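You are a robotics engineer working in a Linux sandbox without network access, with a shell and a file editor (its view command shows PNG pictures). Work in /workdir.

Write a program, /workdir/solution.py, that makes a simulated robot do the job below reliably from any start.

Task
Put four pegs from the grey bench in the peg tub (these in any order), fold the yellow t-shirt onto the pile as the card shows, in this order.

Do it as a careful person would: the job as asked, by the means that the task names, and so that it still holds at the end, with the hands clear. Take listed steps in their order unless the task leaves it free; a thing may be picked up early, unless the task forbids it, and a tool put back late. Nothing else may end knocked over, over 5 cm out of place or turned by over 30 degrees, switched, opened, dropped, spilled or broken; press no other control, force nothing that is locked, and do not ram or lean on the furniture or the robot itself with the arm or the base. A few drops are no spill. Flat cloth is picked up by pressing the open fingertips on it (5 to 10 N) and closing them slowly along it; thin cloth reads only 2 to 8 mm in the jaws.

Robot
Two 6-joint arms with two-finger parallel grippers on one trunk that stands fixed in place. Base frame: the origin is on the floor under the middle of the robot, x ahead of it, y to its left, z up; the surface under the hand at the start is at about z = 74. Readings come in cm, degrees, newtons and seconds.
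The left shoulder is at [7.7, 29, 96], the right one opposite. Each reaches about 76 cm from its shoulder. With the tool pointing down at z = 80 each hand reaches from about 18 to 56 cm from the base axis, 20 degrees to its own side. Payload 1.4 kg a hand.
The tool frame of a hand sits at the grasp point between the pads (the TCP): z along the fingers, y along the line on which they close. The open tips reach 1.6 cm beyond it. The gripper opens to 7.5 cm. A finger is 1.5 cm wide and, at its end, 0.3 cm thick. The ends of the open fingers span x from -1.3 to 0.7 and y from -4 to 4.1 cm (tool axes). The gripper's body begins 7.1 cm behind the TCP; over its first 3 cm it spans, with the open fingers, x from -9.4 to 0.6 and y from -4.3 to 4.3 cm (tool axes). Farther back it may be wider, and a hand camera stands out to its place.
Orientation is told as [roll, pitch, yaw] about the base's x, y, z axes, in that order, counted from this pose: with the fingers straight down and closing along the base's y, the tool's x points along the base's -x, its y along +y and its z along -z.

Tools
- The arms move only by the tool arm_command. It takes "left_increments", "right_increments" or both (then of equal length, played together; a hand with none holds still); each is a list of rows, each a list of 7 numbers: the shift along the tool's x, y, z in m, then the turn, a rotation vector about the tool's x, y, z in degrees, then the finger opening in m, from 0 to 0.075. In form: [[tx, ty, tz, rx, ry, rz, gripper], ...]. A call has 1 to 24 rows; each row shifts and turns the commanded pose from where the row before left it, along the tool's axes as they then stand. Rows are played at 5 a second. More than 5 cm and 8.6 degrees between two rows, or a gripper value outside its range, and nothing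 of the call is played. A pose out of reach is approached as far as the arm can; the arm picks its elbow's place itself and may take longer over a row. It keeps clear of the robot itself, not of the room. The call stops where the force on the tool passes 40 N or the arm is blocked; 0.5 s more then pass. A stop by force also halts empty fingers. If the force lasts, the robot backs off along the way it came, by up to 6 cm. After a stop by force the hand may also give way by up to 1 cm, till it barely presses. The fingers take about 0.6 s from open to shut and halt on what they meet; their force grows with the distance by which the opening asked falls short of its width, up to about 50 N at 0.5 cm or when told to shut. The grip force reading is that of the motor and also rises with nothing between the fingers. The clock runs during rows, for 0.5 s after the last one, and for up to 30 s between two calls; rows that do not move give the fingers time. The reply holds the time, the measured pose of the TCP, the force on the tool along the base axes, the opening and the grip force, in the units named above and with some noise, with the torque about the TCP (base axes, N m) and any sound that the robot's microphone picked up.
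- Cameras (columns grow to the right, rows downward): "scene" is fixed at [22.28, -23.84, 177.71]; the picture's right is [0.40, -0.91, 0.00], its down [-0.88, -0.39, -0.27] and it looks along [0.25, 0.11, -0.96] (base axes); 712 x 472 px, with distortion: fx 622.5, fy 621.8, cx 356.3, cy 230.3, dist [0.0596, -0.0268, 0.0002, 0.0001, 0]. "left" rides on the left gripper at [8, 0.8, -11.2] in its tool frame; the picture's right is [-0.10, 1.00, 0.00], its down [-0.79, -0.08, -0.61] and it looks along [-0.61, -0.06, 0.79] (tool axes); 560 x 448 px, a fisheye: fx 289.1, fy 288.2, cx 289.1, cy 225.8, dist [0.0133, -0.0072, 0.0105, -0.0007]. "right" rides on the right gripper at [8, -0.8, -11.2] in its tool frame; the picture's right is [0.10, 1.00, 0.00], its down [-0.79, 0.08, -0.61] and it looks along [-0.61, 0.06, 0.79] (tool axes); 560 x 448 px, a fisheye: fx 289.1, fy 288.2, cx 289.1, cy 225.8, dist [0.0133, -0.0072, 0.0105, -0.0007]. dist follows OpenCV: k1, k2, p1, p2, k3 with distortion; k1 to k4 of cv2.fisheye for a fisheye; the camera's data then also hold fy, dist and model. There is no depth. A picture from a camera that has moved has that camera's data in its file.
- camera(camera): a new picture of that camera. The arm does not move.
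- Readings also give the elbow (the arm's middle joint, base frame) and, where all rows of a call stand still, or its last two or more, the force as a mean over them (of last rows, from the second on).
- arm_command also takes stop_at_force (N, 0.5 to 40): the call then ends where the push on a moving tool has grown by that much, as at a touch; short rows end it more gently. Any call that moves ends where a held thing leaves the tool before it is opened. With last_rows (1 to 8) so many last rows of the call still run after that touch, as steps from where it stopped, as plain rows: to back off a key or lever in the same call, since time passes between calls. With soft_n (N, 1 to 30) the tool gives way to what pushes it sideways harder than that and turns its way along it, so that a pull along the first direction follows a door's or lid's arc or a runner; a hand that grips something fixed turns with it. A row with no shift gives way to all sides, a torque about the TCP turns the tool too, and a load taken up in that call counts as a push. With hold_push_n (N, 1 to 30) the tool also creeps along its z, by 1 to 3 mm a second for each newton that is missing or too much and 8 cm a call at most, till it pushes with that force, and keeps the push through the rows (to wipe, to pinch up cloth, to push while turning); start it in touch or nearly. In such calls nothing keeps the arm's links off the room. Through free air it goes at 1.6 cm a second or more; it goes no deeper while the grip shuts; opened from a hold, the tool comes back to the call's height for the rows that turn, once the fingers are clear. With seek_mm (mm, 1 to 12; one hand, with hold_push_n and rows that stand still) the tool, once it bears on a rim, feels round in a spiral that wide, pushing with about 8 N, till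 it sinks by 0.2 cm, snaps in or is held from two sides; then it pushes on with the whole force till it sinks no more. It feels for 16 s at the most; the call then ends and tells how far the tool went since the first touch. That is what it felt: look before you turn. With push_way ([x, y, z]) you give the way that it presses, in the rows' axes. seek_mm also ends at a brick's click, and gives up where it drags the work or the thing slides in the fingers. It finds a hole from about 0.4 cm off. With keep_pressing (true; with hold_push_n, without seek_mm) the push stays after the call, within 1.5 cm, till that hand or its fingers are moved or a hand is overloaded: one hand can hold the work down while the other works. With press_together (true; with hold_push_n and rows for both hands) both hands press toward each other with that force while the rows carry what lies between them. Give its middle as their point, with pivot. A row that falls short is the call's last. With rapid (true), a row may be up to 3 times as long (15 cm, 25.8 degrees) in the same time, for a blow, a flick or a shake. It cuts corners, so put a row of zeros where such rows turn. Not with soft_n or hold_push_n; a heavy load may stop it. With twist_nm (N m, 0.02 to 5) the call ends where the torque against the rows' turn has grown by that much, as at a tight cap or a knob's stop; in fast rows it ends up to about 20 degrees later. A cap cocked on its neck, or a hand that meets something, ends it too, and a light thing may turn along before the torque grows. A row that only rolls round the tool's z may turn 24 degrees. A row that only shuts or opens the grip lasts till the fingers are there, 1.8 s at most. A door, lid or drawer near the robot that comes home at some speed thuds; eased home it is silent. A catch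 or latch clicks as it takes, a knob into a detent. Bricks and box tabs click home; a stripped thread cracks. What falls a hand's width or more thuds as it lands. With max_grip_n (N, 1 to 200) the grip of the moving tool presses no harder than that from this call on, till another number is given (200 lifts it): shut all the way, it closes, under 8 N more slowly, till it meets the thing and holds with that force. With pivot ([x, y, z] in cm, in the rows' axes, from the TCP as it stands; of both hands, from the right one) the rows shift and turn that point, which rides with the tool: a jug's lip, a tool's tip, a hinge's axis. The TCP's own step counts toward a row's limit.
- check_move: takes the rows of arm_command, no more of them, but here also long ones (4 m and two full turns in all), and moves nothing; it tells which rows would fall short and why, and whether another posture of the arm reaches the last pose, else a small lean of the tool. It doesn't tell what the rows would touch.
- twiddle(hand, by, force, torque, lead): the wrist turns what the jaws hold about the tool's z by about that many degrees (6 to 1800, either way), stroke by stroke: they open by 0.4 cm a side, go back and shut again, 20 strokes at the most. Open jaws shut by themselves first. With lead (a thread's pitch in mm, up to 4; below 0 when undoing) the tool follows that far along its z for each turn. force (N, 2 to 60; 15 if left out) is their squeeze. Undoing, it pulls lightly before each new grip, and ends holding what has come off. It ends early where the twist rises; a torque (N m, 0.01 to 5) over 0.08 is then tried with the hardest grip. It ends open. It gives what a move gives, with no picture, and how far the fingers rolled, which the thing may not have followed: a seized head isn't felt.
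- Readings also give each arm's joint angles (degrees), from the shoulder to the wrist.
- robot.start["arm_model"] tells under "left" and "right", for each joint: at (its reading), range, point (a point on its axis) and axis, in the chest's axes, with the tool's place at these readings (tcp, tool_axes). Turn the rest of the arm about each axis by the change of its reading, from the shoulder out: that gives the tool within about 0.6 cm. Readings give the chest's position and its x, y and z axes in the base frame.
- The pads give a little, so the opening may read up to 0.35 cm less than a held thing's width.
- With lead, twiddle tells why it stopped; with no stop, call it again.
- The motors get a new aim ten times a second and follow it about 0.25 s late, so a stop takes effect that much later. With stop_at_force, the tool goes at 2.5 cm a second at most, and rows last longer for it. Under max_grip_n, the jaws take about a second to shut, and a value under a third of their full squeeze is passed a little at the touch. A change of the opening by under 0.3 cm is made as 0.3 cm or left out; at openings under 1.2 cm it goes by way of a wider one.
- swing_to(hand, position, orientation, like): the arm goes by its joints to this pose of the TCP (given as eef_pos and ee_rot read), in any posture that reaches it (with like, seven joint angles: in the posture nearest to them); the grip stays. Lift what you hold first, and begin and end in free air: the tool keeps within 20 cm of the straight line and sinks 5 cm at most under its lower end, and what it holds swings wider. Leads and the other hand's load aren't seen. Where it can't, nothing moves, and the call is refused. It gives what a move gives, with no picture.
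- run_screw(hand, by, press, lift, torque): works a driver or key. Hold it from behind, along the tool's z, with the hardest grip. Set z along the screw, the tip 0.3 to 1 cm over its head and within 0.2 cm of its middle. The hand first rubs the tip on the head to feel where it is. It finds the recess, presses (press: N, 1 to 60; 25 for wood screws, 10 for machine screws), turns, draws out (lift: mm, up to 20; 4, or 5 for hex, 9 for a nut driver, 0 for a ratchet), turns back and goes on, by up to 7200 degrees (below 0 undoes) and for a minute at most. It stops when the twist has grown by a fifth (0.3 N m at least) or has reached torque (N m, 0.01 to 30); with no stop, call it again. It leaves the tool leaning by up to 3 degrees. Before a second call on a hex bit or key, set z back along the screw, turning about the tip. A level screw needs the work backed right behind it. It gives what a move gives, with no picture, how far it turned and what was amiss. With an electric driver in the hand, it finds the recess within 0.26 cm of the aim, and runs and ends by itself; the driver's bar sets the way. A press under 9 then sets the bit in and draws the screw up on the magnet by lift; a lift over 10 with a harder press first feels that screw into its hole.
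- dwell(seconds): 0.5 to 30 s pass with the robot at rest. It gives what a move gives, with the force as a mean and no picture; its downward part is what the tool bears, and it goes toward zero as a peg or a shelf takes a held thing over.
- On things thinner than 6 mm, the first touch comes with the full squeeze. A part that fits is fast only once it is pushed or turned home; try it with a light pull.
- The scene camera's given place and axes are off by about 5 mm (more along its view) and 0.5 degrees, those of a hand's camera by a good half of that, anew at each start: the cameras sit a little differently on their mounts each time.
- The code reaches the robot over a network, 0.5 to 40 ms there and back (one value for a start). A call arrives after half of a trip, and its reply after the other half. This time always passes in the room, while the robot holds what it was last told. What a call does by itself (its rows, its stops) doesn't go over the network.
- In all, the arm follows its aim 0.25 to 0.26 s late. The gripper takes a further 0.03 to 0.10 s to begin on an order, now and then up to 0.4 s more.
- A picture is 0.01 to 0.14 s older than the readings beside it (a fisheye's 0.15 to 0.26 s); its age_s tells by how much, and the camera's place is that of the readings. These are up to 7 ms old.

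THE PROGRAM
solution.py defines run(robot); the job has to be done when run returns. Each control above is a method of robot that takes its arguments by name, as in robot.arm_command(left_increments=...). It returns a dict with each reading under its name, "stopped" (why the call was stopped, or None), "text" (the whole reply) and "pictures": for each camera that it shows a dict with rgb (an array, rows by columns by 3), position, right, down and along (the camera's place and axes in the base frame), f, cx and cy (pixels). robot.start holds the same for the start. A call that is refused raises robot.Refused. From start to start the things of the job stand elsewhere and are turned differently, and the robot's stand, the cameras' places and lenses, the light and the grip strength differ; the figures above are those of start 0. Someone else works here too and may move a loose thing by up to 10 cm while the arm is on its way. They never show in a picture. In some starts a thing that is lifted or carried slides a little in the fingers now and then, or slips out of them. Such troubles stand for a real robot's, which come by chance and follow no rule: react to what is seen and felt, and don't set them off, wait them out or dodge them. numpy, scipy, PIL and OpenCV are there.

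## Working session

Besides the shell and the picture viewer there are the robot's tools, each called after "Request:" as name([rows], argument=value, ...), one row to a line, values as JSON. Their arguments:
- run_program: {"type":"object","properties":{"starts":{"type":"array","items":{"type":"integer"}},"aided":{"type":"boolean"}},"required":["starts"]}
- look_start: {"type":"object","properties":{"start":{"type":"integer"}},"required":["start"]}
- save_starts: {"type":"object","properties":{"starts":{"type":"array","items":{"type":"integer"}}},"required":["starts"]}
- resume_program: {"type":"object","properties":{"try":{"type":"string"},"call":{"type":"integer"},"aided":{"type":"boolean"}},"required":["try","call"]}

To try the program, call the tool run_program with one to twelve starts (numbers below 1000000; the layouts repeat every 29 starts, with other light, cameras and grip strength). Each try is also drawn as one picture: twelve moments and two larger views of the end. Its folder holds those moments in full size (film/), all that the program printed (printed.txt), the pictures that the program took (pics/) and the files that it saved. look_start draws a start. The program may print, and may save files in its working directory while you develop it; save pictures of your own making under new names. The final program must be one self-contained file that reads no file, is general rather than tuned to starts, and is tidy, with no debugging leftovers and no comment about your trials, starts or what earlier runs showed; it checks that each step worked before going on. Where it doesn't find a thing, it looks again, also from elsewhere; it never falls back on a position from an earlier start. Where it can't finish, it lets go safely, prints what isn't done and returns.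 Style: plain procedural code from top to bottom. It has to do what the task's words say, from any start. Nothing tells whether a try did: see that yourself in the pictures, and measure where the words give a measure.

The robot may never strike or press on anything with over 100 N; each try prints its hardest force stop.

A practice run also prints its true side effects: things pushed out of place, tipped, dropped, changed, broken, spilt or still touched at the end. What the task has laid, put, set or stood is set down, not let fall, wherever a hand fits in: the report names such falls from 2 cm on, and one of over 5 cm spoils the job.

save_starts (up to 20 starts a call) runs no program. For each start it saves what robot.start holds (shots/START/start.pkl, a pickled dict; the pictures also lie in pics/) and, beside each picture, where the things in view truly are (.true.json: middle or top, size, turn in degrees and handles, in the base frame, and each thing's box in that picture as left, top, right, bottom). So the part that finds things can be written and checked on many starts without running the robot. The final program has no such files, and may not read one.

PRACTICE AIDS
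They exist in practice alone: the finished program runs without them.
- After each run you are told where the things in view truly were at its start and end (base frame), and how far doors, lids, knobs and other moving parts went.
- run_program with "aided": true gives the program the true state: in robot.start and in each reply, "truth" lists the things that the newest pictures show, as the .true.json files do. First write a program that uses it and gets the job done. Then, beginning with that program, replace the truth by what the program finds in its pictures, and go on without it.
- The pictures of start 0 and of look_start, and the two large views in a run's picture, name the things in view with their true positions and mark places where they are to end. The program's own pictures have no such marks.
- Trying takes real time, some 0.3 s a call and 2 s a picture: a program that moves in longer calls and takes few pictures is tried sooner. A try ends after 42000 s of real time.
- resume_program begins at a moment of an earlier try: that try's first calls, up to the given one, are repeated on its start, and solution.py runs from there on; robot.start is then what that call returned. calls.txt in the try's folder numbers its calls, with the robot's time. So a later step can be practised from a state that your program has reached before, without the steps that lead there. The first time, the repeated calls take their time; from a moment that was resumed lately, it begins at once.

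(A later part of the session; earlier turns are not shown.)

```bash
cd /workdir; cat src/a_core.py; cat dev/hooks.py; cat dev/mk.sh
```

```text
"""Put four pegs in the tub, then fold the yellow t-shirt onto the pile as the card shows.

Lengths are in cm and angles in degrees, in the base frame. Arm postures are six joint angles.
"""
import itertools

import cv2
import numpy as np
from scipy import ndimage, optimize
from scipy.spatial.transform import Rotation

HANDS = ("left", "right")
OTHER = {"left": "right", "right": "left"}
BASE = {"left": np.array([6.0, 30.0, 96.0]), "right": np.array([6.0, -30.0, 96.0])}
PLATE = np.array([16.7, 44.0, 86.0])
JOINT_LOW = np.array([-140.0, -80.0, 18.0, -85.0, 8.0, -115.0])
JOINT_HIGH = np.array([140.0, 112.0, 170.0, 85.0, 172.0, 115.0])
TUCKED = np.array([0.0, 92.0, 76.0, 90.0, 0.0])
ALL_ROUND = np.arange(-180, 180, 5.0)
UP = np.array([0.0, 0.0, 1.0])
DOWN = np.diag([-1.0, 1.0, -1.0])
BENCH = 74.0
PEG_SEEN = BENCH + 1.0
TUB_HEIGHT = 4.5
TUB_RADIUS = 5.6
TUB_SEEN = BENCH + 3.6
PILE_SEEN = BENCH + 3.5
CARD_SLOPE = 2.7
PEGS = 4
PEG_OPENING = 3.6
LENGTH, BREADTH = 43.5, 30.6
PINCH = 3.5
PRESS = 0.65
HEM_SPAN = 26.0
HEM_SHIFT = 37.0
STRIP = 16.6
DRAG_PRESS = 1.0
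WIDE = 7.4
FOLD_TRIES = 1

# What the hand hides in the picture of its own camera.
SHUT_FINGERS = np.array([[284, 184], [306, 184], [372, 285], [384, 322], [425, 332], [425, 448], [150, 448],
                         [150, 332], [200, 322], [214, 285]])
OPEN_FINGERS = np.array([[205, 170], [390, 165], [505, 305], [480, 448], [110, 448], [95, 315]])

# Top views of the bench are images on this grid: rows run toward the robot, columns to its right.
CELL = 0.25
GRID_X, GRID_Y = np.meshgrid(np.arange(100, -25, -CELL), np.arange(75, -100, -CELL), indexing="ij")
GRID = np.stack([GRID_X, GRID_Y], -1)

# Balls that cover the hand (tool frame) and the arm as they are, and as the robot keeps them off its other arm.
HAND_BALLS = np.array([[-1.5, 2.5, -3], [-1.5, -2.5, -3], [-7.5, 2.5, -9], [-7.5, -2.5, -9], [-1.5, 2.5, -9],
                       [-1.5, -2.5, -9], [8.3, 0, -11.6], [3.5, 0, -12], [-4.45, 0, -13]])
BALL_RADII = np.array([2.0] * 8 + [4.5] * 10)
ZONE_BALLS = np.array([[-1, 4.8, -1.2], [-1, -4.8, -1.2], [-9.6, 6.4, -8.9], [-9.6, -6.4, -8.9], [-0.6, 6.7, -10.4],
                       [-0.6, -6.7, -10.4], [-4.4, 3.6, -17.8], [-4.4, -3.6, -17.8], [8.9, 0, -13], [-8.4, 0, -19.8]])
ZONE_RADII = np.array([1.5, 1.5, 1.6, 1.6, 1.3, 1.3, 3.2, 3.2, 1.9, 4.6, 2.9, 5.7, 4.8, 4.8, 4.8, 9, 6, 5, 5])
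ON_ROBOT = 3

state = {}


class Trouble(Exception):
    """A step could not be planned or did not work."""


# ---------------------------------------------------------------- geometry

def vec(*values):
    return np.array(values, float)


def norm(v):
    return np.linalg.norm(v, axis=-1)


def unit(angle):
    return np.stack([np.cos(np.radians(angle)), np.sin(np.radians(angle))], -1)


def heading(v):
    return np.degrees(np.arctan2(v[..., 1], v[..., 0]))


def wrap(angle, period=360):
    return (angle + period / 2) % period - period / 2


def at(xy, z):
    """Points with these ground positions and heights."""
    xy, z = np.broadcast_arrays(np.asarray(xy, float), np.asarray(z, float)[..., None])
    return np.concatenate([xy, z[..., :1]], -1)


def turned(rotvec):
    rotvec = np.asarray(rotvec, float)
    return Rotation.from_rotvec(rotvec.reshape(-1, 3), degrees=True).as_matrix().reshape(rotvec.shape + (3,))


def placed(shape, origin, angle):
    """A flat shape, its first axis turned to this angle and its origin put there; one for each origin."""
    origin, angle = np.asarray(origin)[..., None, :], np.asarray(angle)[..., None]
    return origin + shape[:, :1] * unit(angle) + shape[:, 1:] * unit(angle + 90)


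def cell(xy):
    row = np.clip(np.rint((GRID_X[0, 0] - xy[..., 0]) / CELL), 0, GRID_X.shape[0] - 1)
    column = np.clip(np.rint((GRID_Y[0, 0] - xy[..., 1]) / CELL), 0, GRID_X.shape[1] - 1)
    return np.nan_to_num(row).astype(int), np.nan_to_num(column).astype(int)


def depth(mask):
    """For each cell, how far it lies inside the mask; below zero outside of it."""
    inside = cv2.distanceTransform(mask.astype(np.uint8), cv2.DIST_L2, 5)
    outside = cv2.distanceTransform((~mask).astype(np.uint8), cv2.DIST_L2, 5)
    return np.clip(np.where(mask, inside - 0.5, 0.5 - outside) * CELL, -200, 200)


def opened(mask, radius):
    return depth(depth(mask) > radius) > -radius


def closed(mask, radius):
    return depth(depth(mask) > -radius) > radius


def patches(mask, least):
    """The connected parts of a mask with at least this area, the largest first."""
    count, labels, stats, _ = cv2.connectedComponentsWithStats(mask.astype(np.uint8))
    order = sorted(range(1, count), key=lambda k: -stats[k, 4])
    return [labels == k for k in order if stats[k, 4] * CELL ** 2 >= least]


# ---------------------------------------------------------------- the arms

def tool(yaw, tilt=0.0, toward=None):
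    """Tool axes: fingers down, turned by yaw, then tilted so that they point toward that heading."""
    yaw, tilt, toward = np.broadcast_arrays(yaw, tilt, yaw if toward is None else toward)
    return turned(at(unit(toward - 90.0), 0) * tilt[..., None]) @ turned(UP * yaw[..., None]) @ DOWN


def bearing(hand, xy):
    return heading(np.asarray(xy)[..., :2] - BASE[hand][:2])


def chain(hand, joints):
    """TCP, tool axes and the places of shoulder, elbow, wrist and last joint."""
    base, shoulder, elbow, pitch, swing, roll = np.moveaxis(np.radians(joints), -1, 0)[..., None]
    out = np.concatenate([np.cos(base), np.sin(base), 0 * base], -1)
    side = np.cross(UP, out)
    upper, fore, link = (out * np.sin(t) + UP * np.cos(t)
                         for t in (shoulder, shoulder + elbow - 0.2402, shoulder + elbow + pitch))
    places = [BASE[hand] + 2 * out]
    for length, way in ((26.4, upper), (25.22, fore), (7.41, link)):
        places.append(places[-1] + length * way)
    z = link * np.sin(swing) + side * np.cos(swing)
    x = np.cross(side, link)
    x = x * np.cos(roll) + np.cross(z, x) * np.sin(roll)
    return places[-1] + 16.6 * z + 4.45 * x, np.stack([x, np.cross(z, x), z], -1), places


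def pose_of(hand, joints):
    return chain(hand, joints)[:2]


def solve(hand, tcp, axes, limited=True):
    """The joints that give this pose; NaN where there are none."""
    x, z = axes[..., 0], axes[..., 2]
    last = tcp - 16.6 * z - 4.45 * x - BASE[hand]
    base = heading(last)
    out, side = at(unit(base), 0), at(unit(base + 90), 0)
    pitch = np.arctan2((z * out).sum(-1), z[..., 2]) % (2 * np.pi)
    far = (last * out).sum(-1) - 2 - 7.41 * np.sin(pitch)
    high = last[..., 2] - 7.41 * np.cos(pitch)
    bend = np.arccos(np.clip((far ** 2 + high ** 2 - 26.4 ** 2 - 25.22 ** 2) / (2 * 26.4 * 25.22), -1, 1))
    shoulder = np.arctan2(far, high) - np.arctan2(25.22 * np.sin(bend), 26.4 + 25.22 * np.cos(bend))
    unrolled = np.cross(side, out * np.sin(pitch)[..., None] + UP * np.cos(pitch)[..., None])
    roll = np.arctan2((x * np.cross(z, unrolled)).sum(-1), (x * unrolled).sum(-1))
    swing = np.arccos(np.clip((z * side).sum(-1), -1, 1))
    joints = np.degrees(np.stack([np.radians(base), shoulder, bend + 0.2402, pitch - shoulder - bend - 0.2402,
                                  swing, roll], -1))
    if limited:
        motors = joints - state["offsets"][hand]
        cramped = motors[..., 2] - motors[..., 1] > 175
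        joints[((motors < JOINT_LOW) | (motors > JOINT_HIGH)).any(-1) | (bend < 0.2) | cramped] = np.nan
    return joints


def balls(hand, joints, cover=HAND_BALLS):
    """Middles of the balls that cover a hand and its arm."""
    tcp, axes, (shoulder, elbow, wrist, last) = chain(hand, joints)
    arm = [last, wrist] + [wrist + (elbow - wrist) * k for k in (0.25, 0.5, 0.75, 1)]
    arm += [elbow + (shoulder - elbow) * k for k in (0.33, 0.67, 1)]
    return np.concatenate([tcp[..., None, :] + cover @ np.swapaxes(axes, -1, -2), np.stack(arm, -2)], -2)


def on_plate(points):
    """Whether these places are over the robot's own top plate."""
    return (points[..., 0] < PLATE[0]) & (abs(points[..., 1]) < PLATE[1])


def set_heights(heights):
    """Keep a map of how high things stand, widened for each size of ball."""
    heights = np.where(on_plate(GRID), np.maximum(heights, PLATE[2] + 1.5), heights)
    state["heights"] = {}
    for radius in set(BALL_RADII):
        disc = cv2.getStructuringElement(cv2.MORPH_ELLIPSE, (2 * int(radius / CELL) + 1,) * 2)
        state["heights"][radius] = cv2.dilate(heights.astype(np.float32), disc)


def headroom(hand, joints):
    """How far the hand and arm, but for the fingertips, stay above everything; below zero if out of reach."""
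    middles = balls(hand, joints)
    room = [middles[..., k, 2] - radius - state["heights"][radius][cell(middles[..., k, :])]
            for k, radius in enumerate(BALL_RADII[:-ON_ROBOT])]
    as_read = balls(hand, joints - state["offsets"][hand], ZONE_BALLS)[..., :-ON_ROBOT, :]
    as_read[..., 1] = abs(as_read[..., 1])
    off_plate = (norm(np.maximum(as_read - PLATE, 0)) - ZONE_RADII[:-ON_ROBOT]).min(-1)
    return np.nan_to_num(np.minimum(np.min(room, 0), 4 * (off_plate - 0.7)), nan=-99)


def leeway(hand, joints, other=None):
    """How far the whole hand and arm stay off everything, the other arm included."""
    other = aim_joints(OTHER[hand]) if other is None else other
    tcp = pose_of(hand, joints)[0]
    tips = tcp[..., 2] - 2.6 - state["heights"][4.5][cell(tcp)]
    apart = gap({hand: joints, OTHER[hand]: other}) - 2.5
    return np.nan_to_num(np.min([headroom(hand, joints), tips, apart], 0), nan=-99)


def gap(joints):
    """How far the two arms stay apart, both truly and by their motors' readings."""
    gaps = []
    for read in (0, 1):
        left, right = (balls(hand, joints[hand] - read * state["offsets"][hand], ZONE_BALLS) for hand in HANDS)
        apart = norm(left[..., :, None, :] - right[..., None, :, :]) - ZONE_RADII - ZONE_RADII[:, None]
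        gaps.append(apart.min((-1, -2)) + 2 * (1 - read))
    return np.nan_to_num(np.minimum(*gaps), nan=-99)


def postures(hand, tcp, yaw, margin=0.3):
    """For each point, joints that put the TCP there, as upright and as near to this yaw as they can; else NaN."""
    tilts = np.r_[np.arange(0, 50, 3.0), np.arange(50, 111, 6.0), -8, -16, -24, 10, 20, 30, 40, 50]
    inward = np.arange(len(tilts)) >= len(tilts) - 5
    facing = bearing(hand, tcp)[..., None]
    roll = np.clip(wrap(np.asarray(yaw)[..., None] - facing), -105, 105)
    joints = solve(hand, tcp[..., None, :], tool(facing + roll, tilts, np.where(inward, 180, facing)))
    cost = np.where(headroom(hand, joints) > margin, abs(tilts), np.inf)
    best = np.take_along_axis(joints, cost.argmin(-1)[..., None, None], -2)[..., 0, :]
    return np.where(np.isfinite(cost.min(-1))[..., None], best, np.nan)


def tip_drop(axes, opening):
    """How far the lowest fingertip is under the TCP."""
    x, y, z = np.moveaxis(axes[..., 2, :], -1, 0)
    return np.maximum(0.8 * x, -0.7 * x) + abs(y) * (opening / 2 + 0.2) - 1.6 * z


def choices(*options):
    """Every combination of these options, as one flat array for each."""
    return [grid.ravel().astype(float) for grid in np.meshgrid(*options)]


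def read_pose(hand):
    reply = state["reply"]
    axes = Rotation.from_euler("xyz", reply[hand + "_ee_rot"], degrees=True).as_matrix() @ DOWN
    return vec(*reply[hand + "_eef_pos"]), axes


def read_joints(hand):
    """Where the joints truly are."""
    return solve(hand, *read_pose(hand), limited=False) + state["offsets"][hand]


def aim_joints(hand):
    """Where the joints were last told to be."""
    return solve(hand, *state["aim"][hand], limited=False) + state["offsets"][hand]


def aim_point(hand):
    return pose_of(hand, aim_joints(hand))[0]


def lag(hand):
    """How far the TCP stays off its aim."""
    return pose_of(hand, read_joints(hand))[0] - aim_point(hand)


def width(hand):
    return state["reply"][hand + "_width"]


def holds(hand):
    return width(hand) > 0.1 and state["opening"][hand] == 0


# ---------------------------------------------------------------- moving

def between(ways, shares):
    """Postures at these places along a list of postures, counted in steps of the list."""
    return np.stack([np.interp(shares, np.arange(len(ways)), joint) for joint in np.transpose(ways)], -1)


def paced(ways, step):
    """Rows of postures for each hand that follow its way at an even speed, the hands in step."""
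    count = len(next(iter(ways.values()))) - 1
    shares = np.linspace(0, count, 30 * count + 1)
    effort = np.full(len(shares) - 1, 1e-6)
    for hand, way in ways.items():
        tcp, axes = pose_of(hand, between(way, shares))
        turn = Rotation.from_matrix(np.swapaxes(axes[:-1], 1, 2) @ axes[1:]).magnitude()
        effort = np.max([effort, norm(np.diff(tcp, axis=0)) / step, np.degrees(turn) / 7.9], 0)
    total = np.concatenate([[0], np.cumsum(effort)])
    shares = np.interp(np.linspace(0, total[-1], int(np.ceil(total[-1])) + 1)[1:], total, shares)
    return {hand: between(way, shares) for hand, way in ways.items()}


def move(*legs, step=4.6, opening=None, rest=0, **options):
    """Play legs of {hand: postures to pass}, with the fingers going to this opening, then rest some rows."""
    ways = {hand: [aim_joints(hand)] for hand in legs[0]}
    for leg in legs:
        for hand, rows in paced({h: [ways[h][-1], *leg[h]] for h in leg}, step).items():
            ways[hand] += list(rows)
    rows = {}
    for hand, way in ways.items():
        if opening is not None:
            state["opening"][hand] = opening
        tcp, axes = state["aim"][hand]
        rows[hand] = []
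        for next_tcp, next_axes in zip(*pose_of(hand, np.array(way[1:] + way[-1:] * rest) - state["offsets"][hand])):
            turn = Rotation.from_matrix(axes.T @ next_axes).as_rotvec(degrees=True)
            rows[hand].append(np.r_[(next_tcp - tcp) @ axes / 100, turn, state["opening"][hand] / 100].tolist())
            tcp, axes = next_tcp, next_axes
        state["aim"][hand] = tcp, axes
    for first in range(0, len(rows[hand]), 24):
        state["reply"] = state["robot"].arm_command(
            **{hand + "_increments": rows[hand][first:first + 24] for hand in rows}, **options)
        if state["reply"]["stopped"] or "out of reach" in state["reply"]["text"]:
            log("STOP", state["reply"]["stopped"], [l for l in state["reply"]["text"].split("\n") if "reach" in l])  #dev
            for hand in rows:
                state["aim"][hand] = read_pose(hand)
            raise Trouble(state["reply"]["stopped"] or "a move fell short")


def grip(hands, opening, rest=0, **options):
    move({hand: [aim_joints(hand)] for hand in hands}, opening=opening, rest=rest, **options)


def tilted(hand, tcp, axes):
    """The joints for these poses, with the tool tilted outward as far as it must be; NaN where that does not help."""
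    tilts = turned(at(unit(bearing(hand, tcp) - 90), 0)[..., None, :] * np.arange(0, 60, 2.0)[:, None])
    options = solve(hand, tcp[..., None, :], tilts @ axes[..., None, :, :])
    first = np.isnan(options[..., 0]).argmin(-1)
    return np.take_along_axis(options, first[..., None, None], -2)[..., 0, :]


def raised(hand, joints, rise):
    """The posture that much straight above this one; None if there is none."""
    tcp, axes = pose_of(hand, joints)
    joints = tilted(hand, tcp + UP * rise, axes)
    return None if np.isnan(joints[0]) else joints


def route(hand, start, goal, other):
    """Legs of a way between two postures that is clear of the room and of the other arm; None if there is none."""
    ends = [pose_of(hand, joints)[0] for joints in (start, goal)]
    tucked = [np.r_[joints[0], TUCKED] for joints in (start, goal)]
    best = -np.inf, None
    for height, detour in itertools.product((0, 83, 88, 95), ([], tucked, tucked[:1], tucked[1:])):
        lifts = [raised(hand, joints, max(0, height - tcp[2])) for joints, tcp in zip((start, goal), ends)]
        if any(lift is None for lift in lifts):
            continue
        room = leeway(hand, between([lifts[0], *detour, lifts[1]], np.linspace(0, len(detour) + 1, 60)), other).min()
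        if room > best[0] + 0.3:
            best = room, [lifts[0]], detour + [lifts[1]], [goal]
        if best[0] > 1.5:
            break
    if best[0] < min(0, gap({hand: start, OTHER[hand]: other}) - 2.5) - 0.5:
        return None
    legs = []
    for leg in best[1:]:
        if abs(leg[-1] - start).max() > 0.01 or len(leg) > 1:
            legs.append({hand: leg})
        start = leg[-1]
    return legs or [{hand: [goal]}]


def parked(hand):
    return np.r_[60 if hand == "left" else -75, TUCKED]


def travel(goals, opening=None, rest=0):
    """Take the hands to these postures one after the other, by way of their parking places if need be."""
    aside = [[]] + [[(hand, parked(hand)) for hand in hands] for count in (1, 2)
                    for hands in itertools.permutations(HANDS, count) if not any(map(holds, hands))]
    for first, then in itertools.product(aside, itertools.permutations(goals.items())):
        places, trips = {hand: aim_joints(hand) for hand in HANDS}, []
        for hand, goal in first + list(then):
            trips.append(route(hand, places[hand], goal, places[OTHER[hand]]))
            places[hand] = goal
            if trips[-1] is None:
                break
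        else:
            for legs in trips:
                move(*legs, opening=opening if list(legs[0])[0] in goals else None, rest=rest)
            return
    raise Trouble("there is no clear way for the hands")


def rise(hands, height, opening=None):
    """Lift these hands straight up, as far as they can go."""
    goals = {}
    for hand in hands:
        lifts = (raised(hand, aim_joints(hand), height * share) for share in (1, 0.6, 0.3))
        goals[hand] = [next((lift for lift in lifts if lift is not None), aim_joints(hand))]
    move(goals, opening=opening)


def park(hand):
    """Take a hand out of the way, to its own side."""
    if abs(parked(hand) - aim_joints(hand)).max() > 8:
        travel({hand: parked(hand)})


def wake(robot):
    state.clear()
    state.update(robot=robot, reply=robot.start, offsets={}, skew={}, tint={}, mount={})
    for hand in HANDS:
        state["offsets"][hand], state["skew"][hand], state["tint"][hand] = np.zeros(6), np.zeros(3), np.zeros(3)
        tcp, axes = read_pose(hand)
        picture = robot.start["pictures"][hand]
        state["mount"][hand] = (picture["position"] - tcp) @ axes, axes.T @ frame_of(picture)
    state["aim"] = {hand: read_pose(hand) for hand in HANDS}
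    state["opening"] = {hand: min(width(hand), 7.5) for hand in HANDS}
    far = np.min([norm(GRID - BASE[hand][:2]) for hand in HANDS], 0)
    set_heights(np.clip(BENCH + CARD_SLOPE * np.maximum(far - 54, GRID_X - 58), BENCH + 7, BENCH + 27))




import time, pickle, zlib, traceback
T0 = time.time()
CALLS = [0]
LIMIT = 7500


def log(*a):
    with open('log.txt', 'a') as f:
        print(f"{CALLS[0]}:{state['reply'].get('time', 0):.0f}/{time.time()-T0:.0f}", *[str(np.round(x, 1).tolist()).replace(', ', ',') if isinstance(x, (np.ndarray, np.floating, float)) else x for x in a], file=f)


def true(name):
    return [t for t in state.get('truth') or state['reply'].get('truth') or [] if t['name'] == name]


def keep(colours):
    state['kept'] = n = state.get('kept', 0) + 1
    t = (true('yellow t-shirt') or [{}])[0]
    log('seen', n, 'area', int(state['shirt'].sum() * CELL ** 2), t.get('lies_open'), t.get('top_z'))
    with open(f'top{n:02d}.pkl', 'wb') as f:
        f.write(zlib.compress(pickle.dumps((np.clip(np.exp(colours) * 130, 0, 255).astype(np.uint8), state['shirt'], t, CALLS[0]))))


def checkpoint(name):
    log('checkpoint', name)
    with open(f'ck_{name}.pkl', 'wb') as f:
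        f.write(zlib.compress(pickle.dumps({k: (v.astype(np.float16) if k == 'card' else v) for k, v in state.items() if k not in ('robot', 'reply', 'views', 'heights', 'free', 'free_of_tub', 'obstacles')})))


class Counted:
    def __init__(s, robot): s.r = robot; s.start = robot.start; s.Refused = robot.Refused
    def __getattr__(s, name):
        def call(**k):
            CALLS[0] += 1
            if time.time() - T0 > LIMIT: raise TimeoutError
            return getattr(s.r, name)(**k)
        return call


def tell(tag):
    log(tag, *[(n[7:11], np.round(t['centre'], 1).tolist(), t.get('yaw'), t.get('top_z'), t.get('corners')) for n in ('folded green t-shirt', 'folded blue t-shirt', 'yellow t-shirt') for t in true(n)])
#!/bin/bash
# mk.sh [extra dev files...] : src/*.py + hooks + extras -> solution.py
cd /workdir; cat src/*.py dev/hooks.py $(for e in "$@"; do echo dev/$e.py; done) > solution.py; python3 -c "import ast;ast.parse(open('solution.py').read())"; date
```

```bash
cd /workdir; cat src/b_sight.py src/c_bench.py
```

```text
# ---------------------------------------------------------------- seeing

def frame_of(picture):
    return np.stack([picture["right"], picture["down"], picture["along"]], 1)


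def snapshot(hand):
    """A picture from a hand once it has come to rest, with the motor angles at which it was taken."""
    for _ in range(8):
        before = read_pose(hand)[0]
        state["reply"] = state["robot"].dwell(seconds=0.5)
        if norm(read_pose(hand)[0] - before) < 0.08:
            break
    reply = state["robot"].camera(camera=hand)
    state["truth"] = reply.get("truth")  #dev
    picture = reply["pictures"][hand]
    place, frame = state["mount"][hand]
    axes = frame_of(picture) @ frame.T
    motors = solve(hand, picture["position"] - axes @ place, axes, limited=False)
    hidden = SHUT_FINGERS if width(hand) < 1.2 else OPEN_FINGERS
    view = dict(picture, hand=hand, motors=motors, hidden=hidden, other=read_joints(OTHER[hand]))
    state.setdefault("views", []).append(dict(view, rgb=None, truth=state["truth"], ncall=CALLS[0]))  #dev
    return view


def lens(view):
    """Where the camera truly was, and its axes."""
    hand = view["hand"]
    tcp, axes = pose_of(hand, view["motors"] + state["offsets"][hand])
    place, frame = state["mount"][hand]
    return tcp + axes @ place, axes @ frame @ turned(state["skew"][hand])


def pixels(view, points):
    place, frame = lens(view)
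    local = (points - place) @ frame
    side = norm(local[..., :2]) + 1e-9
    angle = np.minimum(np.arctan2(side, local[..., 2]), 1.3)
    spread = angle * np.polyval([*view["dist"][::-1], 1], angle ** 2)
    return local[..., :2] * (spread / side)[..., None] * (view["f"], view["fy"]) + (view["cx"], view["cy"])


def clear_field(view):
    """The part of a picture that shows the room and not the robot."""
    clear = np.zeros(view["rgb"].shape[:2], np.uint8)
    cv2.circle(clear, (int(view["cx"]), int(view["cy"])), int(view["f"] * 1.04), 1, -1)
    cv2.fillPoly(clear, [view["hidden"]], 0)
    middles = balls(OTHER[view["hand"]], view["other"])
    for pixel, size in zip(pixels(view, middles), (BALL_RADII + 3) / norm(middles - lens(view)[0])):
        cv2.circle(clear, tuple(pixel.astype(int).tolist()), int(min(size, 1) * view["f"]), 0, -1)
    return cv2.erode(clear, np.ones((5, 5)), borderValue=0)


def is_grey(colours):
    red, green, blue = np.moveaxis(colours, -1, 0)
    return (abs(red - blue) < 0.11) & (abs(red - green) < 0.075)


def top_view(view, z):
    """A picture laid on the grid at this height, and how well each cell is seen.

    The colours are logarithms, with the bench at zero. Highlights are stretched, as the camera clips them.
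    """
    place = lens(view)[0]
    points = at(GRID, z)
    where = pixels(view, points).astype(np.float32)
    colours = cv2.remap(view["rgb"].astype(np.float32), where, None, cv2.INTER_LINEAR)
    colours = np.log(colours + 8 * np.maximum(colours - 244, 0) + 4)
    colours = cv2.GaussianBlur(colours, (0, 0), 0.6) - state["tint"][view["hand"]]
    over_plate = place + (points - place) * (place[2] - PLATE[2]) / (place[2] - z)
    seen = (cv2.remap(clear_field(view), where, None, cv2.INTER_NEAREST) > 0) & ~on_plate(over_plate)
    distance = norm(points - place)
    quality = seen * (place[2] - z) / distance * (30 / np.maximum(distance, 30)) ** 2
    grey = colours[is_grey(colours) & (quality > 0.15), 1]
    return colours - (np.percentile(grey, 40) if len(grey) else np.log(130)), quality


def mosaic(views, z):
    """One top view made of the best parts of several pictures."""
    colours, quality = top_view(views[0], z)
    for view in views[1:]:
        more, better = top_view(view, z)
        colours = np.where((better > quality)[..., None], more, colours)
        quality = np.maximum(quality, better)
    return colours, quality


def coloured(colours, name):
    red, green, blue = np.moveaxis(colours, -1, 0)
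    if name == "red":
        return (red - green > 0.7) & (red - blue > 0.7)
    if name == "yellow":
        return (green - blue > 0.5) & (red > green) & (red - green < 0.6)
    if name == "green":
        return (green - red > 0.25) & (green > blue - 0.05)
    if name == "wood":
        return (red - blue > 0.26) & (red - green < 0.5) & (red > -0.7)
    return is_grey(colours) & (abs(green) < 0.3)


def outline(mask):
    contours = cv2.findContours(mask.astype(np.uint8), cv2.RETR_EXTERNAL, cv2.CHAIN_APPROX_NONE)[0]
    columns, rows = max(contours, key=len)[:, 0].T
    return GRID[rows, columns]


def covered(corners):
    """The cells inside the convex outline of these points."""
    rows, columns = cell(corners)
    hull = cv2.convexHull(np.stack([columns, rows], 1).astype(np.int32))
    return cv2.fillPoly(np.zeros(GRID_X.shape, np.uint8), [hull], 1) > 0


def box_of(mask):
    """Middle, heading of the long side, length and breadth of the smallest rectangle round a mask."""
    middle, sides, angle = cv2.minAreaRect(outline(mask).astype(np.float32))
    return vec(*middle), angle + 90 * (sides[1] > sides[0]), max(sides) + CELL, min(sides) + CELL


def rim_of(mask, near=0.5, far=2.0):
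    """The cells just round a mask."""
    return depth(mask).clip(-far, -near) == depth(mask)


def whole(mask, quality):
    return quality[rim_of(mask, 0, 0.6)].min() > 0.05


def find_tub(view):
    """The middle of the red tub, if this picture shows all of it."""
    colours, quality = top_view(view, TUB_SEEN)
    for patch in patches(closed(coloured(colours, "red") & (quality > 0), 3), 55)[:1]:
        inside = depth(covered(outline(patch)))
        if 4.3 < inside.max() < 7 and whole(patch, quality):
            return GRID[inside > inside.max() - 0.3].mean(0)


def find_sail(view, z=PILE_SEEN):
    """The top shirt of the pile and the middle of the white sail printed on it, if this picture shows the sail."""
    colours, quality = top_view(view, z)
    for patch in patches(coloured(colours, "green") & (quality > 0), 120):
        top = opened(ndimage.binary_fill_holes(closed(patch, 2.5)), 1)
        sail = (depth(top) > 0.5) & (colours[..., 0] > 0.1) & (abs(colours[..., 0] - colours[..., 2]) < 0.2)
        if top.sum() * CELL ** 2 < 600 and 18 < sail.sum() * CELL ** 2 < 65 and whole(closed(sail, 1), quality):
            return top, GRID[sail].mean(0)


def slab_of(points):
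    """Middle and heading of a patch, and how far its length and breadth are off a peg's."""
    spreads, ways = np.linalg.eigh(np.cov(points.T))
    return points.mean(0), heading(ways[:, 1]), abs(np.sqrt(12 * spreads) - (2.0, 7.9))


def find_pegs(view, pairs=False):
    """Middle and heading of each peg that lies on the bench in this picture: by itself, or else against another."""
    colours, quality = top_view(view, PEG_SEEN)
    pegs = []
    cloth = depth(state["shirt"] if pairs else opened(coloured(colours, "yellow"), 1.2)) > -0.5
    for patch in patches(closed(coloured(colours, "wood") & ~cloth & (quality > 0), 0.4), 26 if pairs else 6):
        if patch.sum() * CELL ** 2 > (55 if pairs else 26) or not whole(patch, quality):
            continue
        points = GRID[patch]
        slabs = [slab_of(points)]
        if pairs:
            along = points @ unit(np.arange(0, 180, 10)).T
            halves = [half for share in (44, 50, 56) for half in (along > np.percentile(along, share, axis=0)).T]
            slabs = min(([slab_of(points[half]), slab_of(points[~half])] for half in halves),
                        key=lambda pair: norm(np.r_[pair[0][2], pair[1][2]]))
        bare = (is_grey(colours) | cloth & (not pairs))[rim_of(patch)].mean()
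        if bare > (0.75 if pairs else 0.55) and all((off < (1.3, 1.6)).all() for _, _, off in slabs):
            pegs += [(middle, angle) for middle, angle, _ in slabs]
    return pegs


def viewpoint(hand, target, height, roll=0.0, least_tilt=0.0):
    """A posture with the TCP at this height whose camera has the target in its clear field."""
    facing = bearing(hand, target)
    axes = tool(facing + roll, np.arange(least_tilt, 71, 5.0), facing)
    sight, place = axes @ vec(-0.2, 0, 0.98), axes @ state["mount"][hand][0]
    joints = solve(hand, at(target, BENCH) - sight * (BENCH - height - place[:, 2:]) / sight[:, 2:] - place, axes)
    joints = joints[leeway(hand, joints) > 2]
    return joints[0] if len(joints) else None


def look_from(hand, joints):
    travel({hand: joints}, opening=0, rest=2)
    return snapshot(hand)


# ---------------------------------------------------------------- getting to know the bench and the arms

def learn_tint(views):
    """Take the bench round the tub and the shirt for grey."""
    found = []
    for view in views:
        colours, quality = top_view(view, BENCH)
        for patch in patches((coloured(colours, "red") | coloured(colours, "yellow")) & (quality > 0.12), 50):
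            found.append(np.median(colours[rim_of(patch, 2, 8) & (quality > 0)], 0))
    found = [tint - tint[1] for tint in found if abs(tint - tint[1]).max() < 0.27]
    if found:
        state["tint"][views[0]["hand"]] += np.median(found, 0)
    return bool(found)


def sight_lines(views):
    """Match the pegs, the tub and the sail between pictures: their places, and each picture's rays to them."""
    sightings = []
    for view in views:
        tub, sail = find_tub(view), find_sail(view)
        points = [at(middle, PEG_SEEN) for middle, _ in find_pegs(view)]
        points += [] if tub is None else [at(tub, TUB_SEEN)]
        sightings.append((view, np.reshape(points, (-1, 3)), None if sail is None else at(sail[1], PILE_SEEN)))
    sails = [sail for _, _, sail in sightings if sail is not None]
    counts = np.array([len(points) for _, points, _ in sightings])
    if (counts > 1).sum() < 4 or not sails:
        raise Trouble("the pegs, the tub and the pile were not seen well enough")
    marks = sightings[np.where(counts > 5, 0, counts).argmax()][1]
    lines = []
    for view, points, sail in sightings:
        matches = [] if sail is None else [(sail, len(marks))]
        if len(points) > 1:
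            shifts = (marks[:, None] - points).reshape(-1, 3) * (1, 1, 0)
            misses = norm((marks[:, None] - points - shifts[:, None, None]) * (1, 1, 9))
            misses = misses[(misses.min(1).clip(0, 3).sum(1) + 0.1 * norm(shifts)).argmin()]
            matches += [(point, miss.argmin()) for point, miss in zip(points, misses.T) if miss.min() < 2.5]
        if matches:
            place, frame = lens(view)
            lines.append((view, (np.array([m[0] for m in matches]) - place) @ frame, [m[1] for m in matches]))
    return np.vstack([marks, np.median(sails, 0)]), lines


def calibrate(views):
    """Find the errors of the joints and cameras that make all pictures agree; give the sail's place."""
    marks, lines = sight_lines(views)
    blur = np.where(marks[:, 2] == TUB_SEEN, 0.018, 0.008)
    usual = np.r_[0, TUCKED]

    def misfit(guess):
        for hand, errors in zip(HANDS, guess[:18].reshape(2, 9)):
            state["offsets"][hand], state["skew"][hand] = errors[:6].copy(), errors[6:].copy()
        places = guess[18:].reshape(-1, 3)
        misses = [guess[:18] / np.tile([2.5] * 6 + [0.5, 0.2, 0.2], 2),
                  (places - marks)[:, 2] / np.where(marks[:, 2] == PEG_SEEN, 0.02, 0.5)]
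        misses += [(pose_of(hand, usual + state["offsets"][hand])[0] - pose_of(hand, usual)[0]) / 0.7 for hand in HANDS]
        for view, rays, which in lines:
            place, frame = lens(view)
            rays = rays @ frame.T
            miss = place + rays * (places[which, 2:] - place[2]) / rays[:, 2:] - places[which]
            miss = miss[:, :2] / (blur[which] * norm(rays) ** 2 / -rays[:, 2])[:, None]
            misses.append((miss / (1 + norm(miss)[:, None] ** 2 / 6) ** 0.4).ravel())
        return np.concatenate(misses)

    fit = optimize.least_squares(misfit, np.r_[np.zeros(18), marks.ravel()], max_nfev=40)
    log("calibrated", len(lines), np.median(abs(misfit(fit.x))), fit.x[:18], fit.x[-3:])  #dev
    misfit(fit.x)
    return fit.x[-3:]


def learn_bench(views):
    """Map where the bench is, and how high the card stands on it."""
    colours, quality = mosaic(views, BENCH)
    bare = (coloured(colours, "bench") | coloured(colours, "yellow")) & (quality > 0.02)
    bare = patches(closed(opened(closed(bare, 0.3), 1.5), 3), 1000)
    if not bare:
        raise Trouble("the bench was not made out")
    state["card"] = np.zeros(GRID_X.shape)
    printed = is_grey(colours) & (abs(colours[..., 1]) > 0.3) & (quality > 0.02) & (norm(GRID) > 45)
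    shirts = closed(opened(coloured(colours, "yellow") | coloured(colours, "green"), 2.5), 3)
    for card in patches(closed(opened(closed(printed & (depth(shirts) < -1.5), 2.5), 3), 8), 300)[:1]:
        inward = heading(GRID[card].mean(0)) + np.arange(-25, 46)
        front = np.percentile(GRID[card][::5] @ unit(inward).T, 0.5, axis=0) + np.arange(-1, 8, CELL)[:, None]
        feet = placed(np.stack(choices(0, np.arange(-90, 90)), 1), front[..., None] * unit(inward), inward)
        behind, before = (card[cell(feet + side * unit(inward)[:, None])].sum(-1) for side in (0.6, -0.6))
        row, column = np.unravel_index((behind - before).argmax(), front.shape)
        behind = GRID @ unit(inward[column]) - front[row, column]
        state["card"] = np.clip(CARD_SLOPE * behind, 0, 28) * (depth(card) > -2)
    state["bench"] = ndimage.binary_fill_holes(bare[0]) & (state["card"] == 0)


def find_pile(view):
    """Middle and collar's heading, length and breadth of the pile's top shirt, if this picture shows its full size."""
    found = find_sail(view, state["pile_top"])
    if found:
        middle, angle, length, breadth = box_of(found[0])
        log("pile", middle, angle, length, breadth)  #dev
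        if 20 < length < 23.5 and 16.6 < breadth < 19.5:
            return np.r_[middle, wrap(angle + 180 * ((found[1] - middle) @ unit(angle) > 0)), length, breadth]


def map_things(clothes=1):
    """Bring the maps of heights, with or without the clothes, and of the bench's free places up to date."""
    middle, (angle, length, breadth) = state["pile"][:2], state["pile"][2:]
    along, across = (abs((GRID - middle) @ unit(angle + turn)) for turn in (0, 90))
    pile = (along < length / 2 + 1) & (across < breadth / 2 + 1)
    tub = norm(GRID - state["tub"]) < TUB_RADIUS + 0.5
    set_heights(BENCH + np.max([state["card"], tub * TUB_HEIGHT, clothes * pile * (state["pile_top"] - BENCH),
                                clothes * state["shirt"] * state["heap"]], 0))
    state["free_of_tub"] = depth(state["bench"] & ~pile)
    state["free"] = depth(state["bench"] & ~pile & ~tub)
    state["obstacles"] = -depth(pile | (state["card"] > 0))


def sweep(hand, facings):
    """Pictures of the bench from a near and a far place in each of these directions."""
    park(OTHER[hand])
    stands = [solve(hand, at(BASE[hand][:2] + far * unit(facing), z), tool(facing, tilt))
              for facing in facings for far, z, tilt in ((25, 103, 6), (46, 101, 20))]
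    return [look_from(hand, joints) for joints in stands if leeway(hand, joints) > 0]


def views_of(hand, target, stands):
    """Pictures of a place, taken one at a time from each (height, roll, tilt) that the hand can take."""
    park(OTHER[hand])
    for stand in stands:
        joints = viewpoint(hand, target, *stand)
        if joints is not None:
            yield look_from(hand, joints)


def nearest_hand(xy):
    return min(HANDS, key=lambda hand: norm(xy - BASE[hand][:2]))


def seek(hand, find, place, what):
    """Look at a place, from elsewhere if need be, till this finder sees its thing."""
    for view in views_of(hand, place, ((96, 0, 0), (104, 0, 0), (98, 50, 0), (98, -50, 0), (112, 0, 20))):
        found = find(view)
        if found is not None:
            return found
    raise Trouble(f"{what} was not found")


def sails_in(views):
    return [found[1] for found in map(find_sail, views) if found]


def get_to_know():
    """Survey the bench, calibrate the arms, find the tub, the pile and the shirt; give the pictures taken."""
    views = []
    for hand, facings, more in (("right", (-50, -5, 40), (70,)), ("left", (5, -40), (45, -70))):
        seen = sweep(hand, facings)
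        if not learn_tint(seen):
            seen += sweep(hand, more)
            if not learn_tint(seen):
                raise Trouble("the bench was not found")
        views += seen
    sails = sails_in(views)
    if not sails or min(sail[0] for sail in sails) < 25:
        views += sweep("right", (-90,))
        sails = sails_in(views)
    pegs = [middle for view in views for middle, _ in find_pegs(view)]
    if not sails or not pegs:
        raise Trouble("the pile and the pegs were not both found")

    stands = ((100, 0, 0), (90, 70, 0), (100, 50, 15), (108, 0, 30), (100, -50, 15), (90, -70, 0), (88, 0, 20))
    close = []
    for hand in HANDS:
        close += views_of(hand, np.median(pegs, 0), stands)
        learn_tint([view for view in views + close if view["hand"] == hand])
    over_pile = list(views_of(nearest_hand(sails[0]), np.median(sails, 0), stands))
    sail = calibrate(views + close + over_pile)
    learn_bench(views)

    colours, quality = mosaic(views, BENCH + 2)
    near_bench = (depth(closed(state["bench"], 12)) > 0) & (state["card"] == 0) & (quality > 0.05)
    tub, shirt = (patches(coloured(colours, name) & near_bench, 50) for name in ("red", "yellow"))
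    if not tub or not shirt:
        raise Trouble("the tub and the shirt were not both found")
    place = GRID[tub[0]].mean(0)
    state["bench"] |= (depth(tub[0]) > -4) & (state["card"] == 0)
    state.update(shirt=shirt[0], heap=6, pile_top=sail[2])
    piles = [pile for pile in map(find_pile, over_pile) if pile is not None]
    state["pile"] = np.median(piles, 0) if piles else seek(nearest_hand(sail[:2]), find_pile, sail[:2], "the pile")
    state["tub"] = seek(nearest_hand(place), find_tub, place, "the tub")
    map_things()
    return views + close
```

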